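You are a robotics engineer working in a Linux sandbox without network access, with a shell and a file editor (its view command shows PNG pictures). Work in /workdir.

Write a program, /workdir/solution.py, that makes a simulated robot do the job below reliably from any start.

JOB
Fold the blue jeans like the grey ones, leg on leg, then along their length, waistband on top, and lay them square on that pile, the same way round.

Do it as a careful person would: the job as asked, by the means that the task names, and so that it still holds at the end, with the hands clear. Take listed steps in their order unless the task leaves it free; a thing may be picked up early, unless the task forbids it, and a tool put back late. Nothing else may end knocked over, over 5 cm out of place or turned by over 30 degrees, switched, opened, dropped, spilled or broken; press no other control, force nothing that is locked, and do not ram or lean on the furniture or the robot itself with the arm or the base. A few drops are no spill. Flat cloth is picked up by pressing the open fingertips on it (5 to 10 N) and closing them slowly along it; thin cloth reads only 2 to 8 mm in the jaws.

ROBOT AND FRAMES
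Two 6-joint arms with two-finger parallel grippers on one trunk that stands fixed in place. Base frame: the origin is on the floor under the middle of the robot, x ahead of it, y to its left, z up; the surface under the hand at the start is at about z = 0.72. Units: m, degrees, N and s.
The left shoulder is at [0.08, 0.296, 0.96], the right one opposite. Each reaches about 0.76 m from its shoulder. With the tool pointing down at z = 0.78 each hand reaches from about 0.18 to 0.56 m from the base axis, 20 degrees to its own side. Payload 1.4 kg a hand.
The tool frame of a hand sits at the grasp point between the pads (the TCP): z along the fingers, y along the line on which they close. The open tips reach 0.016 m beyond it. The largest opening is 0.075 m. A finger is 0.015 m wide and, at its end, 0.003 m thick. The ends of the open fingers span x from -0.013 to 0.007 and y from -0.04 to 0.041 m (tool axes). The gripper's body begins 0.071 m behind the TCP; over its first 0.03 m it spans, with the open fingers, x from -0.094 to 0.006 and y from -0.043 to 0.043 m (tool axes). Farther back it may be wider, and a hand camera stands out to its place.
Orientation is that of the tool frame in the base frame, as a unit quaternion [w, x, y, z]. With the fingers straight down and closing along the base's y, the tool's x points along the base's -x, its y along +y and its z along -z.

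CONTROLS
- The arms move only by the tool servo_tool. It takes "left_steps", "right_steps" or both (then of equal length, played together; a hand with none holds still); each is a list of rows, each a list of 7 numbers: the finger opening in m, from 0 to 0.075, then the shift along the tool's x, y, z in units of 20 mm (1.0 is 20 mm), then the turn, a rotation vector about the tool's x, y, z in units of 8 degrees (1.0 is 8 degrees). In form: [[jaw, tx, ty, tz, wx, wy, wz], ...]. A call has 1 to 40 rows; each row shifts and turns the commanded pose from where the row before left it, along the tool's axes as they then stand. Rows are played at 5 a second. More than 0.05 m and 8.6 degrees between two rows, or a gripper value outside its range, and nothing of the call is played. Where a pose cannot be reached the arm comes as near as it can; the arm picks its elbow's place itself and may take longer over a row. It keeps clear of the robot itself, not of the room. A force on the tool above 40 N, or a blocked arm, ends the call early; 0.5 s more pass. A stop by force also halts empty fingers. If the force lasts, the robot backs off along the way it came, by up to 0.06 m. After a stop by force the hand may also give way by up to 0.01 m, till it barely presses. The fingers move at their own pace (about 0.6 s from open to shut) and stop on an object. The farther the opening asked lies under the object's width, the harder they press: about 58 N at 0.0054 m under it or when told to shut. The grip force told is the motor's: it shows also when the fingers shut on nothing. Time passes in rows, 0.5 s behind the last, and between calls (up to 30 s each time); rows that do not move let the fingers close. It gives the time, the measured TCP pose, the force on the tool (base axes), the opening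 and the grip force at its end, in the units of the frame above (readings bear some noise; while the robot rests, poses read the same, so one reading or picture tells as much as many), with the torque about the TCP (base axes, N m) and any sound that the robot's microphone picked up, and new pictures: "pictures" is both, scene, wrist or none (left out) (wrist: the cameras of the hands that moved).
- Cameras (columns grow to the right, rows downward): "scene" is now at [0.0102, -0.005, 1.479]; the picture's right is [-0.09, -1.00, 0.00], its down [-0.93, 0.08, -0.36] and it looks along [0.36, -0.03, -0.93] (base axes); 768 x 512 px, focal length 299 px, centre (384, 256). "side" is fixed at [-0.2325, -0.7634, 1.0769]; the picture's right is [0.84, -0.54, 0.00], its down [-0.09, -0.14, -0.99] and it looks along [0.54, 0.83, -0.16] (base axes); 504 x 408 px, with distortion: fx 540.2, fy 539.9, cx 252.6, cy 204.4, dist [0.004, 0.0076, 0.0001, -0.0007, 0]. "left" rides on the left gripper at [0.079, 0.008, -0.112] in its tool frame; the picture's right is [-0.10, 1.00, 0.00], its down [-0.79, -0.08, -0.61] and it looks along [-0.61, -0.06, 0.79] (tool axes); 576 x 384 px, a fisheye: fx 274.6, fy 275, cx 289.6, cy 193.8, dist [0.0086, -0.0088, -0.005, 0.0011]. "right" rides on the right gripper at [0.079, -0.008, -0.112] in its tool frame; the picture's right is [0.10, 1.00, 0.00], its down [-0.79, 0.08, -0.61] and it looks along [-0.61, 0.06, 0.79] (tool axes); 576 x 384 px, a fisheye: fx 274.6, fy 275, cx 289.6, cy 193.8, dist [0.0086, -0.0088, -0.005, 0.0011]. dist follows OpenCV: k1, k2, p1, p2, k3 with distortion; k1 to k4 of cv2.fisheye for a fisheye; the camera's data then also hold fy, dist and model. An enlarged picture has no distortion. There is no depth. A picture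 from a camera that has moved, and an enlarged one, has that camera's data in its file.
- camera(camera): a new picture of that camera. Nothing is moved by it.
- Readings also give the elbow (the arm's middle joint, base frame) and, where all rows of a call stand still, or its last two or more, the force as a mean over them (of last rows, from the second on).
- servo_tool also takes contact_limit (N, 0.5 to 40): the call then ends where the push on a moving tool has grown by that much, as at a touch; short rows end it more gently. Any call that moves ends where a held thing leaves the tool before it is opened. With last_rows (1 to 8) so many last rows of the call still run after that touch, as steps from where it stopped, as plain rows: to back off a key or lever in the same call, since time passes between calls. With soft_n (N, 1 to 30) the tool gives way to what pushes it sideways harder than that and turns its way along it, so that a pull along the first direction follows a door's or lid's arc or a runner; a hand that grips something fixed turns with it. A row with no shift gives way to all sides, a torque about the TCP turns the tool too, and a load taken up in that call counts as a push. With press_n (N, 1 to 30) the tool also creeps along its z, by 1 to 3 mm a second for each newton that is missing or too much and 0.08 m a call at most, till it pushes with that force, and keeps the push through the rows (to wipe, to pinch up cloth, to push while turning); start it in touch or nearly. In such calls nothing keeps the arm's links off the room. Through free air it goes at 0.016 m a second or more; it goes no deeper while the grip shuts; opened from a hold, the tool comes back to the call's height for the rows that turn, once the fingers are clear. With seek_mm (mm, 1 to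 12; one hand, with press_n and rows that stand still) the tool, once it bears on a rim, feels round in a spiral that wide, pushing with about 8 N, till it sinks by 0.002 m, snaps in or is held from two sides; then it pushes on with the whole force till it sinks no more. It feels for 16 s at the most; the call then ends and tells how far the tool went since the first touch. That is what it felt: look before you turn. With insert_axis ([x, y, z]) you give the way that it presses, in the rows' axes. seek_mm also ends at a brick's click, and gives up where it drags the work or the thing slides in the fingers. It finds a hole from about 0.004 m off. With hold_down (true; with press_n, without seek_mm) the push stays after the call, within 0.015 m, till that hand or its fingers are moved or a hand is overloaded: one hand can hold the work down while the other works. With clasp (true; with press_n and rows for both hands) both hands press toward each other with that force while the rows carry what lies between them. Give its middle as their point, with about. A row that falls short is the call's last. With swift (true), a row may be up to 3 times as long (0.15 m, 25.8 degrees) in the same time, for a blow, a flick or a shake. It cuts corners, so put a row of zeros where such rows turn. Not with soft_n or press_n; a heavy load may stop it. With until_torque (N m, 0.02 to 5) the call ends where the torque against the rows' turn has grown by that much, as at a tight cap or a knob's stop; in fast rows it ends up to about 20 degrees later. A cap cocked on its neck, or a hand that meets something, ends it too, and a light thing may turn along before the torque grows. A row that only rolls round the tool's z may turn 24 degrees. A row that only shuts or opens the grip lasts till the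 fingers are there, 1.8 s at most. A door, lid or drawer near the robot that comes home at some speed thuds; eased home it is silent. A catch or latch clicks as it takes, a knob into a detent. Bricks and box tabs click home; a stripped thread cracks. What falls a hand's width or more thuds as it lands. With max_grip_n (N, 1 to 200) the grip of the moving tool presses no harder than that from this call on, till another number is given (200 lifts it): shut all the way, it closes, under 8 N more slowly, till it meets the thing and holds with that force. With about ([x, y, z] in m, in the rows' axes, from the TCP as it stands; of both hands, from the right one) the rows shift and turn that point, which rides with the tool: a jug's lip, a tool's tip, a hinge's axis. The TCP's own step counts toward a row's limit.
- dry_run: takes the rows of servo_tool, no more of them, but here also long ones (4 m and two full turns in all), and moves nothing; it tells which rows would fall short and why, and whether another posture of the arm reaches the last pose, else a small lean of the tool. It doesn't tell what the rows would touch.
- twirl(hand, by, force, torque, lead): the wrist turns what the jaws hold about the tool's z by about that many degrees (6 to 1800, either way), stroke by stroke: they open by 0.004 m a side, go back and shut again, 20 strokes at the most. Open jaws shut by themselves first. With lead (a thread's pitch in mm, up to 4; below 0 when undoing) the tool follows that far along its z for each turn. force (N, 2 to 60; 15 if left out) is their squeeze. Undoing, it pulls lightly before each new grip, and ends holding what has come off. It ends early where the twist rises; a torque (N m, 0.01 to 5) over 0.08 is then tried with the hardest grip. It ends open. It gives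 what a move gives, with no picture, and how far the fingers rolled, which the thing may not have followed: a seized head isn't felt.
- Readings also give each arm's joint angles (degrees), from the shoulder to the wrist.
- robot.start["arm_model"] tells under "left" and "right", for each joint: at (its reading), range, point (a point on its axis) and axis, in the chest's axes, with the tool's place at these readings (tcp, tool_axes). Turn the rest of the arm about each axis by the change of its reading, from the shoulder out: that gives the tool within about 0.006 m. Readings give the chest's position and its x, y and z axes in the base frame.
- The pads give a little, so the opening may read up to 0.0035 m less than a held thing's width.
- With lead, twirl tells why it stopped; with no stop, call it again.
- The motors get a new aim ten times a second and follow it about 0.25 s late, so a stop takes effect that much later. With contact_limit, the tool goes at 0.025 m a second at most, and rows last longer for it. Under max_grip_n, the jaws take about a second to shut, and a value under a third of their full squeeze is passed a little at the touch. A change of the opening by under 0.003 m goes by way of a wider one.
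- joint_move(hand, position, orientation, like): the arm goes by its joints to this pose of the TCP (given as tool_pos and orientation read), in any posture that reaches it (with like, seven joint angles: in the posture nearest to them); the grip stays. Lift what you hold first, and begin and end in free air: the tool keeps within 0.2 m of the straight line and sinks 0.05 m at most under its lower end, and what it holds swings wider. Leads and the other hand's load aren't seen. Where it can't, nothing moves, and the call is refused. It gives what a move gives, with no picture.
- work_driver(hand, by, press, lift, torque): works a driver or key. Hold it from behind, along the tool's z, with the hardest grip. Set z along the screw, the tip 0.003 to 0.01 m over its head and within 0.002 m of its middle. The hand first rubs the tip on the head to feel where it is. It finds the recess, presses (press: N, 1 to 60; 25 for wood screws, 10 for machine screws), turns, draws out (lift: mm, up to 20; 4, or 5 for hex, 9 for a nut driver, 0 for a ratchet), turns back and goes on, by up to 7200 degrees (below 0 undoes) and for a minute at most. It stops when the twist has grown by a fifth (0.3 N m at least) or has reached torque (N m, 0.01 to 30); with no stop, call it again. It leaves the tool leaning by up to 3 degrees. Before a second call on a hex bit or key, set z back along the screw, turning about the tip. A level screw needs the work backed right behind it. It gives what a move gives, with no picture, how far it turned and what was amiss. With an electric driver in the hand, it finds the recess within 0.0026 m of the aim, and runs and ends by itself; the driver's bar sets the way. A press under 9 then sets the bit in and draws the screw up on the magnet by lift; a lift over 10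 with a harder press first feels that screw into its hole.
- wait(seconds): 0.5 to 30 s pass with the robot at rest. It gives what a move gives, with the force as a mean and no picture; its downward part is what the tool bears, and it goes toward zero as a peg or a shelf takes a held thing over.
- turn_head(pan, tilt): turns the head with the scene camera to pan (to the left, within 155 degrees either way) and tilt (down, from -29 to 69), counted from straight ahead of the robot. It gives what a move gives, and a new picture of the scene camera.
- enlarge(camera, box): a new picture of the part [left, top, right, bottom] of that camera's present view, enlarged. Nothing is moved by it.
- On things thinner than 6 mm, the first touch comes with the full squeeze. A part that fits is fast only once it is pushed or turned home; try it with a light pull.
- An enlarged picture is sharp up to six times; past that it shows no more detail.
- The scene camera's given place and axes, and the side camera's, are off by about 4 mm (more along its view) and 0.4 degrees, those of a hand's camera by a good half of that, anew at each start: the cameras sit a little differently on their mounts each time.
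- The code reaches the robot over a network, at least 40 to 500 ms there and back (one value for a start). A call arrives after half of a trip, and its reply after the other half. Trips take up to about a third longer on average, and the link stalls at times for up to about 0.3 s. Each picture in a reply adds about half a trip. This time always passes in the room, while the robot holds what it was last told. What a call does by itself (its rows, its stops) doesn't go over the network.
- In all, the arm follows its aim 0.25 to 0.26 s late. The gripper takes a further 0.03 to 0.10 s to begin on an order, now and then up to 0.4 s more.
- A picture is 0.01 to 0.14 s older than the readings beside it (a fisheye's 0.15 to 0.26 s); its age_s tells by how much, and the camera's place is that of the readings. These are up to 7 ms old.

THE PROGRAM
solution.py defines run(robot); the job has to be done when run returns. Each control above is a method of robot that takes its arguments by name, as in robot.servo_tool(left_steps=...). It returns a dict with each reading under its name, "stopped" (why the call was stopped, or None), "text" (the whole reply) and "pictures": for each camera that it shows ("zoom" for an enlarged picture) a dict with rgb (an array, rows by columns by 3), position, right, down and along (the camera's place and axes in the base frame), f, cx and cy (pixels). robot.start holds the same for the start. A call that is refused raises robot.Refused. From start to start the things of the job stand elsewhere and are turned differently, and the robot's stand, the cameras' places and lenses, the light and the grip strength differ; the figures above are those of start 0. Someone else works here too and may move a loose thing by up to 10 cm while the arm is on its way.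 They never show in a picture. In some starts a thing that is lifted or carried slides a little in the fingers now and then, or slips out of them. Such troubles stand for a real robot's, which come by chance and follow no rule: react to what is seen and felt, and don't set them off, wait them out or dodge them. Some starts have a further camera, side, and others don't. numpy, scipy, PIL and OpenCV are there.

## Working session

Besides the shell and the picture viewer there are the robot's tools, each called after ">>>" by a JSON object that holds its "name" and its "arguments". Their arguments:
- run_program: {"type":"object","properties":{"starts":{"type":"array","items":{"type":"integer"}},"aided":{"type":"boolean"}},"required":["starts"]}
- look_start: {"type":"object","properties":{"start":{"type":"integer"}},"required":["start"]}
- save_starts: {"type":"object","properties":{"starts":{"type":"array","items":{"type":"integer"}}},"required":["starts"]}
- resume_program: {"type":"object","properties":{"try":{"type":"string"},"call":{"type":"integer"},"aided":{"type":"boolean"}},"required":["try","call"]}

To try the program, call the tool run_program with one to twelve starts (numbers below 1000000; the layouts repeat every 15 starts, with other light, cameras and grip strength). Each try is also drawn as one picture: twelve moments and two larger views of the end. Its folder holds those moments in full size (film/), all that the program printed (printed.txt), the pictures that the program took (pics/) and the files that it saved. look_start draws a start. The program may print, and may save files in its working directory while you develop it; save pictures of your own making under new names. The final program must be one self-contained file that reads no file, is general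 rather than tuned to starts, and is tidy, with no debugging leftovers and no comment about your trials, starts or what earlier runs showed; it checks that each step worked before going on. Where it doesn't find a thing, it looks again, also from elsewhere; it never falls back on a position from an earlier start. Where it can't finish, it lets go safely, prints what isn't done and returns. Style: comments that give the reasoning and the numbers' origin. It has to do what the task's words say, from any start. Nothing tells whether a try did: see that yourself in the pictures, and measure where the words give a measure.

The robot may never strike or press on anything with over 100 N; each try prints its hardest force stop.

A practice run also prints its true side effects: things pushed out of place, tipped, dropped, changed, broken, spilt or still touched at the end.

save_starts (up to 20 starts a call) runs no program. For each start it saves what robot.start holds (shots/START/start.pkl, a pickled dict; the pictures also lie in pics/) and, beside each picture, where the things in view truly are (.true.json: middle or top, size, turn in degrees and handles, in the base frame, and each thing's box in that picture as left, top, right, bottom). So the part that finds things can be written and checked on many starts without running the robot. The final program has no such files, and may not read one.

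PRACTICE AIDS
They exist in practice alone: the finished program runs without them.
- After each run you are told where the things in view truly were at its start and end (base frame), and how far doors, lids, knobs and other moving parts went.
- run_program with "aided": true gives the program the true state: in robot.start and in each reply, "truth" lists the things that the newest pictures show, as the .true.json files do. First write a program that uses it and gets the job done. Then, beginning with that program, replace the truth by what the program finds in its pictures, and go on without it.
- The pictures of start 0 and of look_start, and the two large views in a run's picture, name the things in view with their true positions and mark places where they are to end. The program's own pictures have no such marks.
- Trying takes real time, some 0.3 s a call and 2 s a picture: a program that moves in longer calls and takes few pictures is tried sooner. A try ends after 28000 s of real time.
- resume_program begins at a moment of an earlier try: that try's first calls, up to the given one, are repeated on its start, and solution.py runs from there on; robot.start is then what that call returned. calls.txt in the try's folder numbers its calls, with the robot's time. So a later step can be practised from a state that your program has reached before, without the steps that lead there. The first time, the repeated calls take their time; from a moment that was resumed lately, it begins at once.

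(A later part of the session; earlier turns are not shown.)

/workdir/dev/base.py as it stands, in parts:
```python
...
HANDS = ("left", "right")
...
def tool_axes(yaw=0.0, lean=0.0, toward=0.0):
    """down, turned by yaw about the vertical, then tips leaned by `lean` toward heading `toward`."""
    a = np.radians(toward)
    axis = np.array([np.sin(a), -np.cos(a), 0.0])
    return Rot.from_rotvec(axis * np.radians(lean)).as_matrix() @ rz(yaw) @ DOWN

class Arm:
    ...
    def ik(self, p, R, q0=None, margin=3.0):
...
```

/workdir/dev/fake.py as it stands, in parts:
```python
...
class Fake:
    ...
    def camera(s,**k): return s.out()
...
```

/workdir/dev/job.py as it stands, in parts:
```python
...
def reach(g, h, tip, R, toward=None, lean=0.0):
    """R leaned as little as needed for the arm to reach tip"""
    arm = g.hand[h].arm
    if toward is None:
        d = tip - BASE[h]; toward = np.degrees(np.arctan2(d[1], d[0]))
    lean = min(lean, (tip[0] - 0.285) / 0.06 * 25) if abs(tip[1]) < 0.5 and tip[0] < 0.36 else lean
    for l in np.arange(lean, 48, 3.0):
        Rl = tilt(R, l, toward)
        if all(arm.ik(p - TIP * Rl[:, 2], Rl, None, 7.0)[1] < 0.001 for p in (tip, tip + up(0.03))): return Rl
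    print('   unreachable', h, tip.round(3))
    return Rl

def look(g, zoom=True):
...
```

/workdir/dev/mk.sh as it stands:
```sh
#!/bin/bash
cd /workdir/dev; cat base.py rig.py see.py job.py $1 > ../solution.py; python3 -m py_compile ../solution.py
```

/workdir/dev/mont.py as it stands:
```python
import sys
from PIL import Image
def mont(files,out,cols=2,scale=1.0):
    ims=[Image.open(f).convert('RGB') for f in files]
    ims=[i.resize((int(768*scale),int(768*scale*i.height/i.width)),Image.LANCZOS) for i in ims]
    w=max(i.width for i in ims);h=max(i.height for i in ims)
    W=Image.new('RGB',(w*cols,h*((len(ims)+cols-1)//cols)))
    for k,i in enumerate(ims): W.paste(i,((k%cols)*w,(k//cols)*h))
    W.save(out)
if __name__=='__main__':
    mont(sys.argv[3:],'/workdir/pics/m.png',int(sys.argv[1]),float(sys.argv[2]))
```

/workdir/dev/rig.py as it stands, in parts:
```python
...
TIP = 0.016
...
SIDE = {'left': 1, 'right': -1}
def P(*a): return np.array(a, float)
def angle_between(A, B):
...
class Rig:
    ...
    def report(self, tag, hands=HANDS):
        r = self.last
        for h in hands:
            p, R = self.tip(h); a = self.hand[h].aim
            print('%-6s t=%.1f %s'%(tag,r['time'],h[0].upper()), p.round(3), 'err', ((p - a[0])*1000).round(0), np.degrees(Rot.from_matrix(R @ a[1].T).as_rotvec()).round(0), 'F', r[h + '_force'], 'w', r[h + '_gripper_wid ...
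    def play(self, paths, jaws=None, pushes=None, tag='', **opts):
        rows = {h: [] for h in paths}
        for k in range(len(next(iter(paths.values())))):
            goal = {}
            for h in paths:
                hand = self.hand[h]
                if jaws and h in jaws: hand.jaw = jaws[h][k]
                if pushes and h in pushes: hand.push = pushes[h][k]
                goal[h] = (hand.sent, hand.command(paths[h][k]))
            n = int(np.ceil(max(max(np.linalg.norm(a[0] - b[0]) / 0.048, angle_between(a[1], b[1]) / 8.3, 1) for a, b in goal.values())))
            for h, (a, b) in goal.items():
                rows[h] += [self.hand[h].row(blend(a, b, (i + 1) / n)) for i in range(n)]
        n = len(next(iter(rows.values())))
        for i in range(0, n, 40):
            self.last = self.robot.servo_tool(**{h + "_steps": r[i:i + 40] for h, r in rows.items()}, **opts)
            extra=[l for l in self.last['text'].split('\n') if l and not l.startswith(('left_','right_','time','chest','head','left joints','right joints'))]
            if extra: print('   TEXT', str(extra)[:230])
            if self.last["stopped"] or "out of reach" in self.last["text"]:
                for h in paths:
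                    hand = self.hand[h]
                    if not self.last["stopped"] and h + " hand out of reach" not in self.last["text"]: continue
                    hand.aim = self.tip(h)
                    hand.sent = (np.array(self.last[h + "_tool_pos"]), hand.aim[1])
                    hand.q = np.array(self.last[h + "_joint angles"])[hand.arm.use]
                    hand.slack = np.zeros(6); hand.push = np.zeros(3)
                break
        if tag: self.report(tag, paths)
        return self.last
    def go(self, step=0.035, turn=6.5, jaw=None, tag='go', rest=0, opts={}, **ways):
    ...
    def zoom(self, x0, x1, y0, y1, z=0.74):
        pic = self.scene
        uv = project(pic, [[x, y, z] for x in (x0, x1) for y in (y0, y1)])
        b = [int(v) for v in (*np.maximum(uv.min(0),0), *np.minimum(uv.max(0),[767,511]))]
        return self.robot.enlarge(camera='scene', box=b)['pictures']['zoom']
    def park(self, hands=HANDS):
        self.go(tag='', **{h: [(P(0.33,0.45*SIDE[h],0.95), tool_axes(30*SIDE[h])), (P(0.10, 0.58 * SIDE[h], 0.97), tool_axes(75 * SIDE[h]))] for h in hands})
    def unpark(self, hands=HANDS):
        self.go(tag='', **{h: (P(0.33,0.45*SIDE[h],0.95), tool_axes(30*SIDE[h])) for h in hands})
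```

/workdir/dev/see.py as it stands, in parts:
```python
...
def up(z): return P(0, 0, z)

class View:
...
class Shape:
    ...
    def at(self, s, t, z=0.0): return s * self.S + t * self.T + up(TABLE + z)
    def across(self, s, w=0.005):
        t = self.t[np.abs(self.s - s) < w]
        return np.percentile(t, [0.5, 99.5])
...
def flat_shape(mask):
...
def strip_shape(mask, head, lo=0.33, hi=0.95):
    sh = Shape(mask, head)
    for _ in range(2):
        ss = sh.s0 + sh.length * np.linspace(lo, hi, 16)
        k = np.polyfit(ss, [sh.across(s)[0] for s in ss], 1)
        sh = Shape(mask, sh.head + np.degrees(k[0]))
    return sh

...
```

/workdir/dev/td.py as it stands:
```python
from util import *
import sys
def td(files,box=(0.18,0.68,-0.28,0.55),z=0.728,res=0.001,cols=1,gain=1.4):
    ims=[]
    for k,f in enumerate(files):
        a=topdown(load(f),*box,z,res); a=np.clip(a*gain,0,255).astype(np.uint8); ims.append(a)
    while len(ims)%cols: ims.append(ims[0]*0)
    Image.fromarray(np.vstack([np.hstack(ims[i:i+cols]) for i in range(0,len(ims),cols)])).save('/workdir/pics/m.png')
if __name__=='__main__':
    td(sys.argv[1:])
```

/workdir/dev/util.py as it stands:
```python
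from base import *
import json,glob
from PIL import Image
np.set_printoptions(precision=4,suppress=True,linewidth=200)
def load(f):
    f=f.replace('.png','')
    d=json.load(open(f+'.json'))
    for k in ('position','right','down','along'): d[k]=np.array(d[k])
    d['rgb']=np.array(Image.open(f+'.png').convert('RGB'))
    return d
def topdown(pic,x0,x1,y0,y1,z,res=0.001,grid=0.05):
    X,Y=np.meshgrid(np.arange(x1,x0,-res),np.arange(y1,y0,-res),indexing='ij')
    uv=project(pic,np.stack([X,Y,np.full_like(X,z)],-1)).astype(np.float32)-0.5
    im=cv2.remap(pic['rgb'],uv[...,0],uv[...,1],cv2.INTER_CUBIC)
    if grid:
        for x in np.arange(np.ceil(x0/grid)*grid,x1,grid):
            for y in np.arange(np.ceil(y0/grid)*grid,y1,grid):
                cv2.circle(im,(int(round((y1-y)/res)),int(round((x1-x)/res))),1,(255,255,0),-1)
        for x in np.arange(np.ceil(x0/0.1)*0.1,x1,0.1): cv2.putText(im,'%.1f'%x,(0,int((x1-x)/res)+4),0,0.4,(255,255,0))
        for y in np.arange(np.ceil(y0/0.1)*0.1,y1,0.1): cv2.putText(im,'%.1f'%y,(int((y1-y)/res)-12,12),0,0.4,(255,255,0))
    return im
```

View /workdir/pics/m.png

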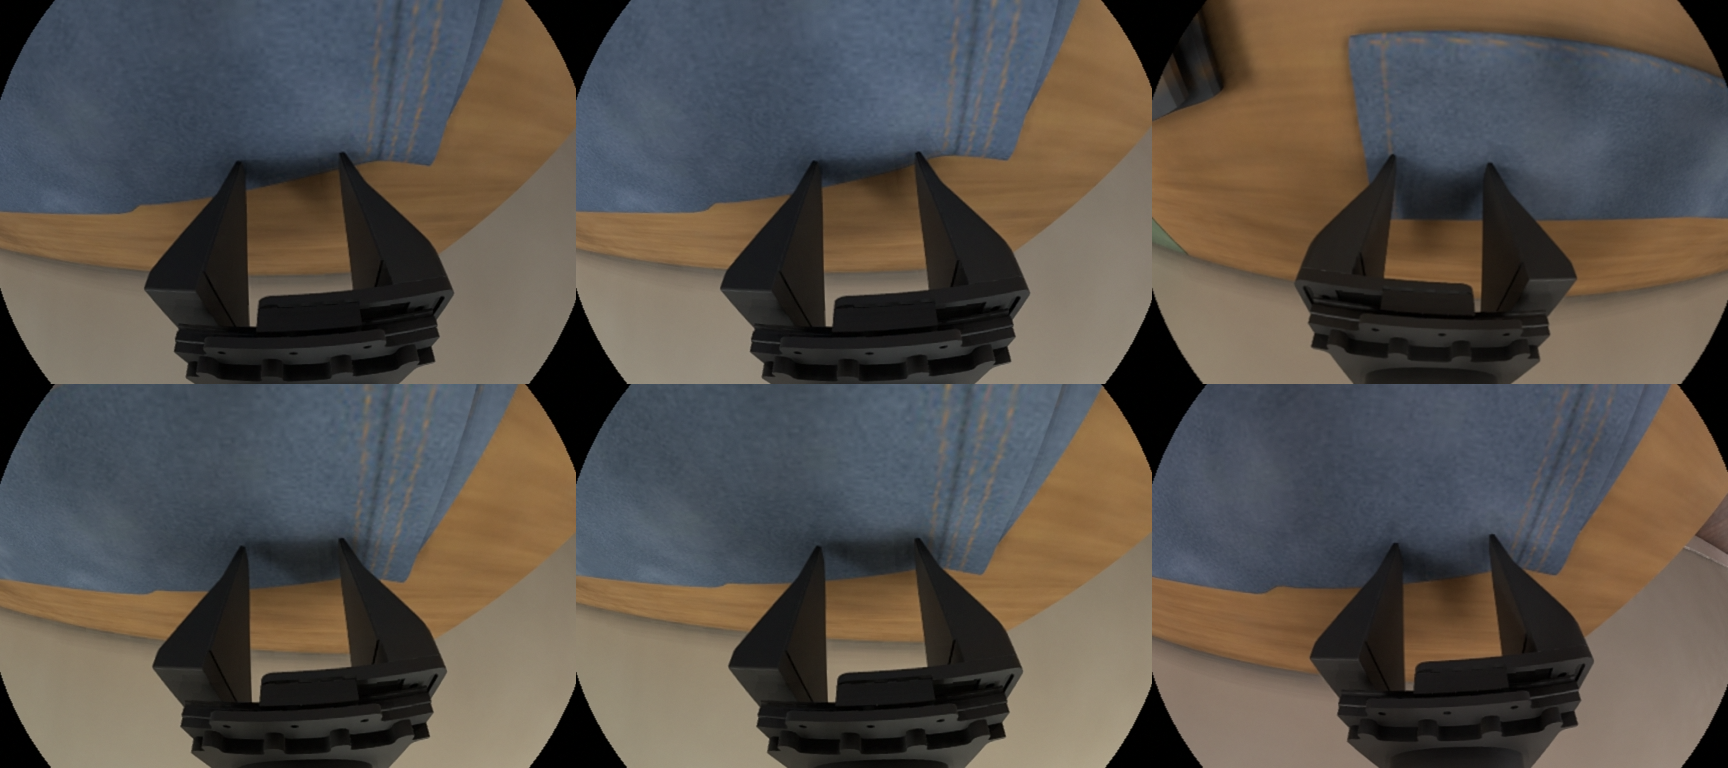

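```bash
cd /workdir/dev; python3 - <<'E'
from util import *
exec(open('rig.py').read()); exec(open('see.py').read())
for s in (6,8,3,5):
  for f in sorted(glob.glob(f'/workdir/runs/014_start{s}/pics/*_scene.png'))[2:4]:
    v=View(load(f)); sh=flat_shape(v.blue); print(s,f[-13:],round(sh.head,1),sh.at(sh.s0,sh.mid).round(3),'far hem',sh.at(sh.s1-.036,sh.across(sh.s1-.036)[1]).round(3),'near hip',sh.at(sh.s0+.3,sh.across(sh.s0+.3)[0]).round(3),'far waist',sh.at(sh.s0+.07,sh.across(sh.s0+.07)[1]).round(3))
import pickle
st=pickle.load(open('/workdir/shots/6/start.pkl','rb')); A=Arm(st,'right'); print(A.range, A.at)
for lean in (20,26,32,38,44):
    R=tool_axes(0,lean,0); o=[]
    for x in np.arange(0.56,0.73,0.02):
        q,e=A.ik(P(x,-0.33,0.723)-TIP*R[:,2],R,None,5); o.append('%.2f:%3.0f/%3.0f%s'%(x,q[1],q[2],'!' if e>0.001 else ' '))
    print(lean,' '.join(o))
E
ls ../runs/014_start6; grep -n "" ../runs/014_start6/calls.txt | head -3
```

```text
6 003_scene.png -93.1 [0.475 0.347 0.72 ] far hem [ 0.64  -0.338  0.72 ] near hip [0.262 0.058 0.72 ] far waist [0.628 0.269 0.72 ]
6 026_scene.png -95.5 [0.492 0.331 0.72 ] far hem [ 0.616 -0.349  0.72 ] near hip [0.264 0.052 0.72 ] far waist [0.64  0.247 0.72 ]
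8 003_scene.png -93.0 [0.533 0.415 0.72 ] far hem [ 0.698 -0.266  0.72 ] near hip [0.322 0.126 0.72 ] far waist [0.686 0.337 0.72 ]
8 027_scene.png -111.5 [0.563 0.367 0.72 ] far hem [ 0.388 -0.272  0.72 ] near hip [0.327 0.138 0.72 ] far waist [0.675 0.248 0.72 ]
3 003_scene.png -93.3 [0.513 0.387 0.72 ] far hem [ 0.678 -0.308  0.72 ] near hip [0.297 0.099 0.72 ] far waist [0.668 0.307 0.72 ]
3 026_scene.png -109.9 [0.528 0.342 0.72 ] far hem [ 0.371 -0.317  0.72 ] near hip [0.295 0.107 0.72 ] far waist [0.649 0.223 0.72 ]
5 003_scene.png -93.0 [0.427 0.312 0.72 ] far hem [ 0.592 -0.368  0.72 ] near hip [0.216 0.023 0.72 ] far waist [0.578 0.234 0.72 ]
5 026_scene.png -98.2 [0.338 0.325 0.72 ] far hem [ 0.304 -0.359  0.72 ] near hip [0.217 0.039 0.72 ] far waist [0.396 0.246 0.72 ]
[[-148.  173.]
 [ -88.  118.]
 [   2.  175.]
 [ -88.   88.]
 [   2.  178.]
 [-118.  118.]] [23.11 23.99 86.17 69.5  89.16 22.42]
20 0.56: 56/ 79  0.58: 60/ 70  0.60: 65/ 60  0.62: 72/ 47  0.64: 83/ 23  0.66: 82/ 27! 0.68: 82/ 27! 0.70: 82/ 27! 0.72: 82/ 27!
26 0.56: 51/ 89  0.58: 55/ 82  0.60: 59/ 73  0.62: 64/ 64  0.64: 70/ 52  0.66: 79/ 34  0.68: 83/ 25! 0.70: 82/ 27! 0.72: 83/ 27!
32 0.56: 48/ 98  0.58: 52/ 91  0.60: 55/ 84  0.62: 59/ 76  0.64: 64/ 67  0.66: 69/ 56  0.68: 77/ 41  0.70: 91/ 10! 0.72: 83/ 27!
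38 0.56: 47/106  0.58: 49/100  0.60: 53/ 93  0.62: 56/ 86  0.64: 60/ 78  0.66: 64/ 69  0.68: 69/ 58  0.70: 76/ 45  0.72: 91/ 14 
44 0.56: 46/113  0.58: 48/107  0.60: 51/101  0.62: 54/ 94  0.64: 58/ 87  0.66: 61/ 79  0.68: 65/ 70  0.70: 70/ 60  0.72: 76/ 47 
calls.txt
film
film.png
pics
printed.txt
solution.py
1:1 1.2 s turn_head
2:2 5.5 s servo_tool
3:3 5.7 s camera
```

```bash
cd /workdir/dev; grep -n enlarge ../runs/014_start4/calls.txt ../runs/014_start0/calls.txt; python3 - <<'E'
s=open('rig.py').read()
s=s.replace("def P(*a)","def log(*a):\n    open('log.txt','a').write(' '.join(str(np.round(x,4)) if isinstance(x,(float,list,np.ndarray)) else str(x) for x in a)+'\\n')\ndef P(*a)")
s=s.replace("print(","log(").replace("'left joints','right joints'","'left joints','right joints','stops so far'")
open('rig.py','w').write(s)
s=open('job.py').read().replace("print(","log(")
s=s.replace("if all(arm.ik(p - TIP * Rl[:, 2], Rl, None, 7.0)[1] < 0.001 for p in (tip, tip + up(0.03))): return Rl","if all(e < 0.001 and q[2] > 55 for q, e in (arm.ik(p - TIP * Rl[:, 2], Rl, None, 5.0) for p in (tip, tip + up(0.03)))): return Rl")
open('job.py','w').write(s)
import pickle,json
st=pickle.load(open('/workdir/shots/4/start.pkl','rb'))
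d={k:v for k,v in st.items() if k not in('pictures','text')}
open('resume.py','w').write('''
START0=%r
class Null:
    def __init__(s): s.start=START0
    def servo_tool(s,**k): return dict(START0,stopped=None,text='')
def resumed(robot):
    g=Rig(Null()); g.go(**{h:(P(0.4,0.2*SIDE[h],0.8),tool_axes()) for h in HANDS},tag=''); g.park(); g.robot=robot
    g.last=robot.wait(seconds=0.5); g.report('resume'); return g
'''%json.loads(json.dumps(d,default=lambda a:a.tolist())))
E
cat > exp11.py <<'E'
def run(robot):
    g=resumed(robot)
    g.scene=robot.camera(camera='scene')['pictures']['scene']; v=View(g.scene); sh=strip_shape(v.blue,-93)
    yaw=sh.head+90
    g.unpark(['left'])
    for s,z,f in ((0.23,0.008,1.5),(0.38,0.008,1.5)):
        tn=sh.across(sh.s0+s)[0]
        a=sh.at(sh.s0+s,tn+0.062,z); b=sh.at(sh.s0+s,tn-0.005,z)
        R=reach(g,'left',b,tool_axes(yaw),0)
        g.go(left=[(a+up(0.05),R),(a+up(0.02),R)],jaw=0.05,tag='')
        g.go(left=(a,R),step=0.005,tag='down',rest=2,opts=dict(pictures='wrist'))
        n=7
        g.play({'left':[(a+(b-a)*(k+1)/n,R) for k in range(n)]},None,{'left':[up(-f)]*n},tag='swept',pictures='wrist')
        g.go(left=(b+up(0.05),R),tag='')
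    look(g)
E
cat resume.py exp11.py > e.py; ./mk.sh e.py
```

```text
../runs/014_start4/calls.txt:4:4 6.3 s enlarge
../runs/014_start4/calls.txt:22:22 44.0 s enlarge
../runs/014_start4/calls.txt:33:33 69.5 s enlarge
../runs/014_start4/calls.txt:50:50 102.7 s enlarge
../runs/014_start4/calls.txt:66:66 149.3 s enlarge
../runs/014_start0/calls.txt:4:4 6.1 s enlarge
../runs/014_start0/calls.txt:19:19 35.6 s enlarge
../runs/014_start0/calls.txt:30:30 60.3 s enlarge
../runs/014_start0/calls.txt:44:44 91.3 s enlarge
../runs/014_start0/calls.txt:57:57 130.0 s enlarge
```

>>> {"name": "resume_program", "arguments": {"try": "014_start4", "call": 22}}

```text
start 4: the program ran to its end; ended at 61 s after 14 calls; force stops 0; side effects: none; picture: runs/015_start4/film.png
truly, at the start (base frame, m): blue jeans middle [0.452, 0.129, 0.724]; folded grey jeans middle [0.423, -0.393, 0.76], turned -100.0 degrees; folded grey jeans middle [0.432, -0.394, 0.733], turned -102.0 degrees
truly, at the end (base frame, m): blue jeans middle [0.312, 0.141, 0.726]; gold baseball topper middle [0.226, -0.846, 0.763], turned 45.0 degrees; gold acorn nut middle [0.322, -0.842, 0.74], turned 45.0 degrees; folded grey jeans middle [0.423, -0.393, 0.76], turned -100.0 degrees
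```

```bash
cd /workdir; D=$(ls -d runs/* | tail -1); ls $D $D/pics | tr '\n' ' '; cat $D/log.txt; python3 dev/mont.py 3 0.8 $(ls $D/pics/*.png | tail -6)
```

```text
runs/015_start4: calls.txt film film.png log.txt pics printed.txt solution.py  runs/015_start4/pics: 029_zoom.json 029_zoom.png 031_scene.json 031_scene.png 034_left.json 034_left.png 036_left.json 036_left.png 039_left.json 039_left.png 041_left.json 041_left.png 045_scene.json 045_scene.png 046_zoom.json 046_zoom.png resume t=40.7 L [0.096 0.577 0.968] err [-4. -3. -2.] [-1.  0. -0.] F [-0.8 -6.1 -2.4] w 0.0506 
resume t=40.7 R [ 0.098 -0.578  0.967] err [-2.  2. -3.] [1. 0. 0.] F [-0.5  4.1 -1.9] w 0.0497 
down   t=47.1 L [0.308 0.274 0.728] err [-4. -1.  0.] [0. 1. 0.] F [0.5 0.8 2.5] w 0.0508 
swept  t=49.1 L [0.249 0.277 0.727] err [ 4.  0. -1.] [-0. -1.  1.] F [ 4.1  1.4 -1.9] w 0.0508 
down   t=53.6 L [0.314 0.123 0.727] err [-0. -1. -1.] [0. 0. 0.] F [-0.4  1.   2.8] w 0.0508 
swept  t=55.6 L [0.256 0.127 0.727] err [ 9. -0. -1.] [ 0. -2.  0.] F [ 5.5 -1.1 -0.1] w 0.0508 
```

View /workdir/pics/m.png

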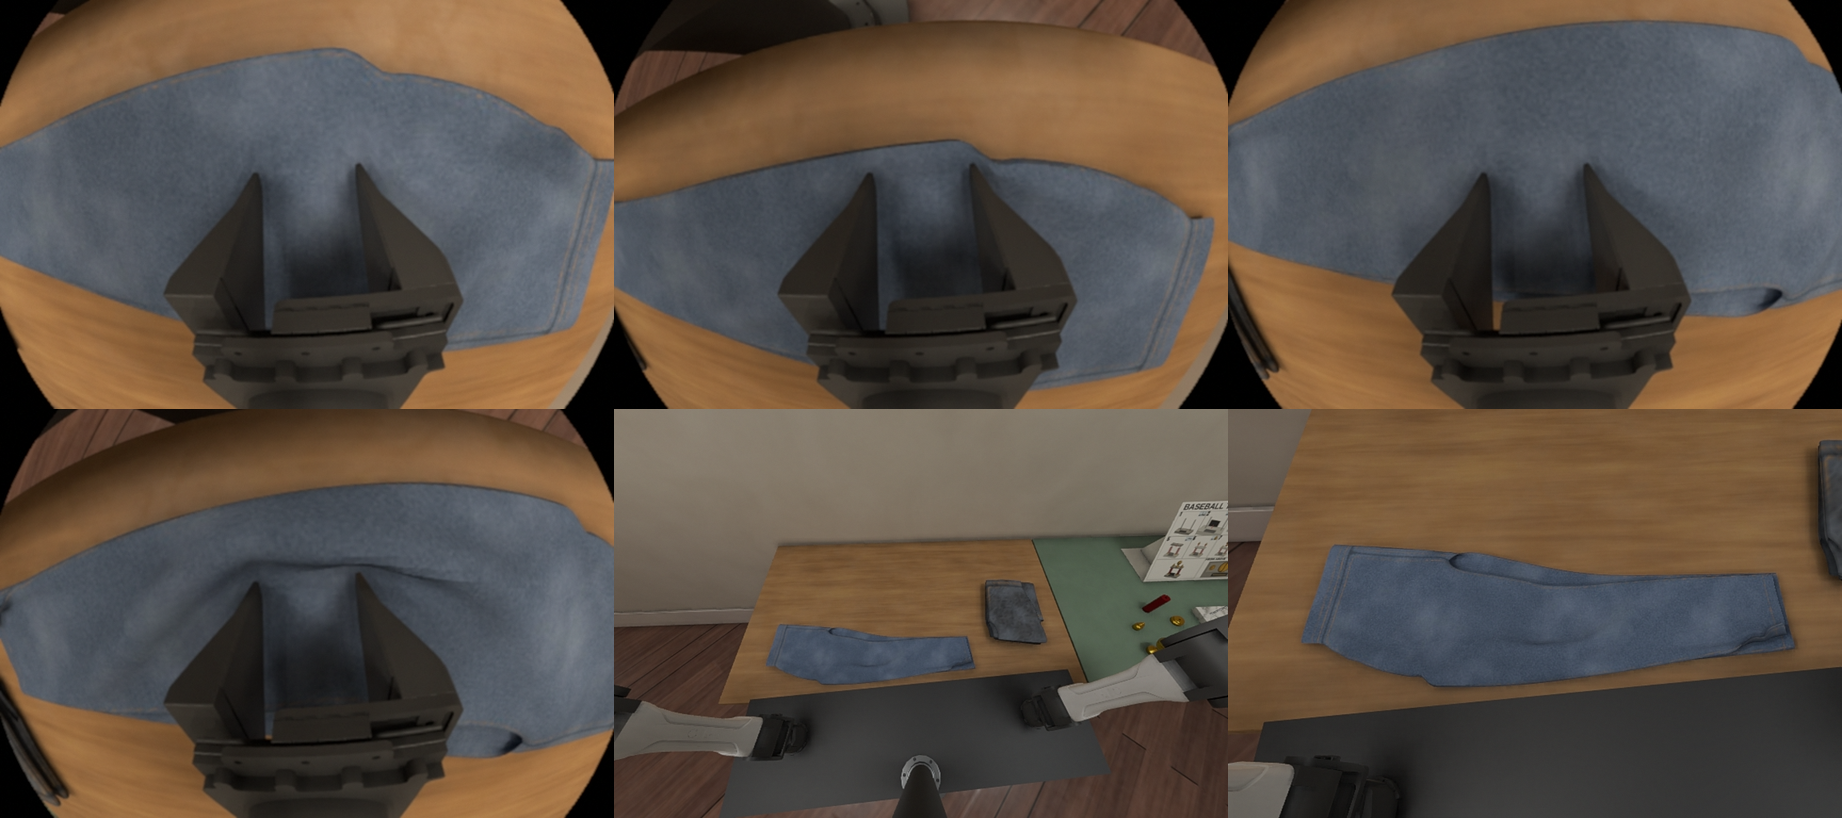

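```bash
cd /workdir/dev; python3 - <<'E'
from td import *
td([sorted(glob.glob('/workdir/runs/014_start4/pics/*zoom.png'))[1],'/workdir/runs/015_start4/pics/029_zoom.png','/workdir/runs/015_start4/pics/031_scene.png','/workdir/runs/015_start4/pics/046_zoom.png'],box=(0.17,0.53,-0.28,0.55),cols=2,res=0.001)
E
paste <(head -23 ../runs/014_start4/calls.txt) <(head -23 ../runs/015_start4/calls.txt); ls ../runs/015_start4/film
```

```text
1 1.2 s turn_head	1 1.2 s turn_head
2 6.1 s servo_tool	2 6.1 s servo_tool
3 6.2 s camera	3 6.2 s camera
4 6.3 s enlarge	4 6.3 s enlarge
5 8.6 s servo_tool	5 8.6 s servo_tool
6 11.8 s servo_tool	6 11.8 s servo_tool
7 13.4 s servo_tool	7 13.4 s servo_tool
8 14.7 s servo_tool	8 14.6 s servo_tool
9 15.9 s servo_tool	9 16.0 s servo_tool
10 17.1 s servo_tool	10 17.2 s servo_tool
11 18.2 s servo_tool	11 18.4 s servo_tool
12 19.5 s servo_tool	12 19.6 s servo_tool
13 20.6 s servo_tool	13 20.9 s servo_tool
14 21.8 s servo_tool	14 22.1 s servo_tool
15 25.0 s servo_tool	15 25.3 s servo_tool
16 30.7 s servo_tool	16 30.9 s servo_tool
17 31.7 s servo_tool	17 31.8 s servo_tool
18 38.5 s servo_tool	18 34.0 s servo_tool
19 39.6 s servo_tool	19 35.1 s servo_tool
20 43.8 s servo_tool	20 39.3 s servo_tool
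21 43.9 s camera	21 39.4 s camera
22 44.0 s enlarge	22 39.5 s enlarge
23 46.2 s servo_tool	23 40.7 s wait
00_0s.png
01_6s.png
02_12s.png
03_17s.png
04_25s.png
05_31s.png
06_41s.png
07_47s.png
08_54s.png
09_61s.png
10_61s.png
11_61s.png
```

View /workdir/pics/m.png

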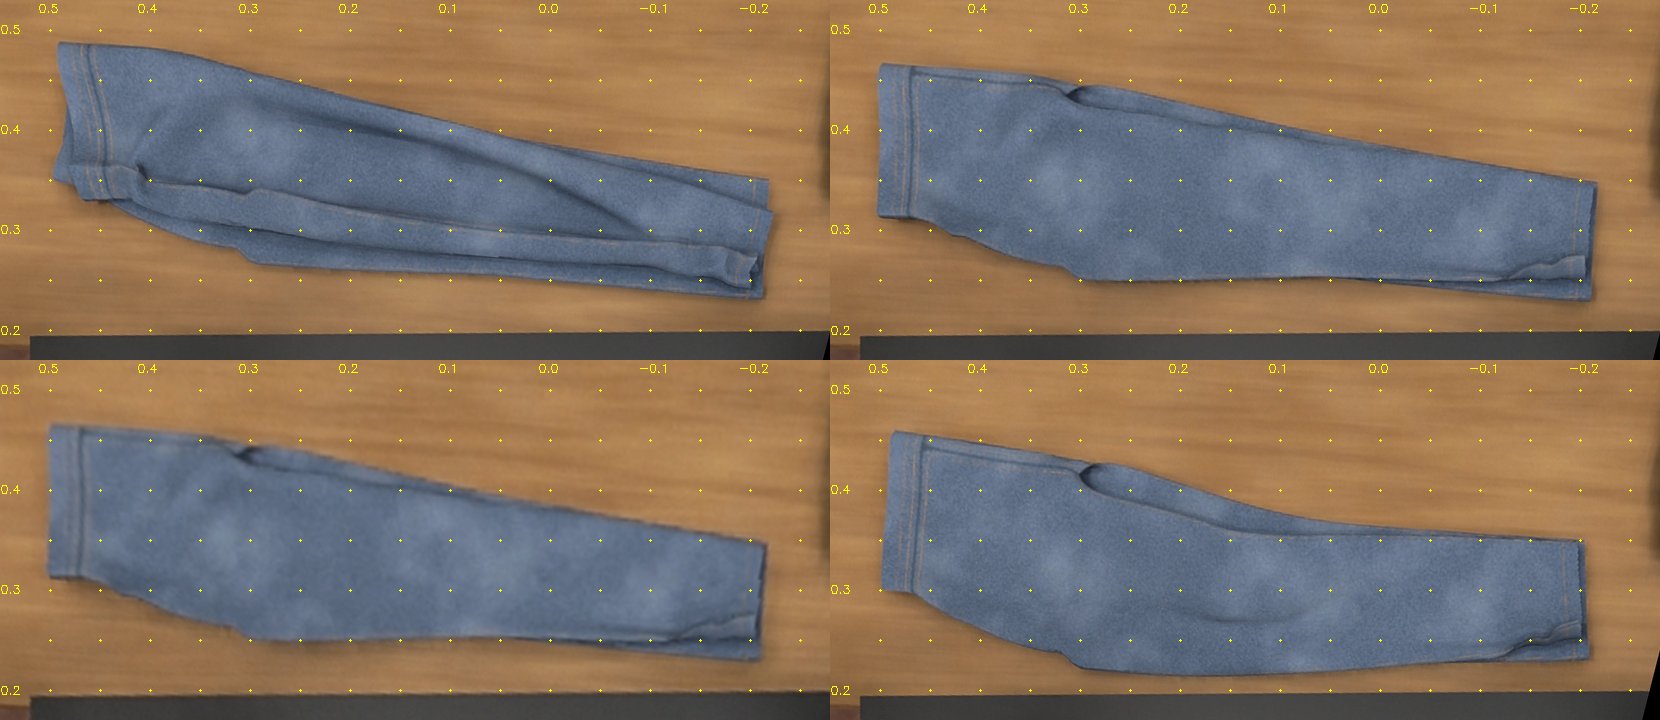

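```bash
cd /workdir; ls runs/014_start4/film runs/014_start4/pics | grep png | head -30 | tr '\n' ' '; python3 - <<'E'
from PIL import Image
a=[Image.open(f).convert('RGB') for f in ['runs/015_start4/film/04_25s.png','runs/015_start4/film/05_31s.png']]
print(a[0].size)
E
python3 dev/mont.py 3 0.8 runs/015_start4/film/04_25s.png runs/015_start4/film/05_31s.png runs/014_start4/film/02*.png runs/014_start4/pics/01[89]_left.png runs/014_start4/pics/019_right.png
```

```text
00_0s.png 01_6s.png 02_25s.png 03_38s.png 04_50s.png 05_69s.png 06_81s.png 07_94s.png 08_108s.png 09_123s.png 10_142s.png 11_149s.png 000_left.png 000_right.png 000_scene.png 000_side.png 001_scene.png 003_scene.png 004_zoom.png 009_left.png 009_right.png 013_left.png 013_right.png 016_left.png 016_right.png 017_left.png 017_right.png 019_left.png 019_right.png 027_scene.png (640, 400)
```

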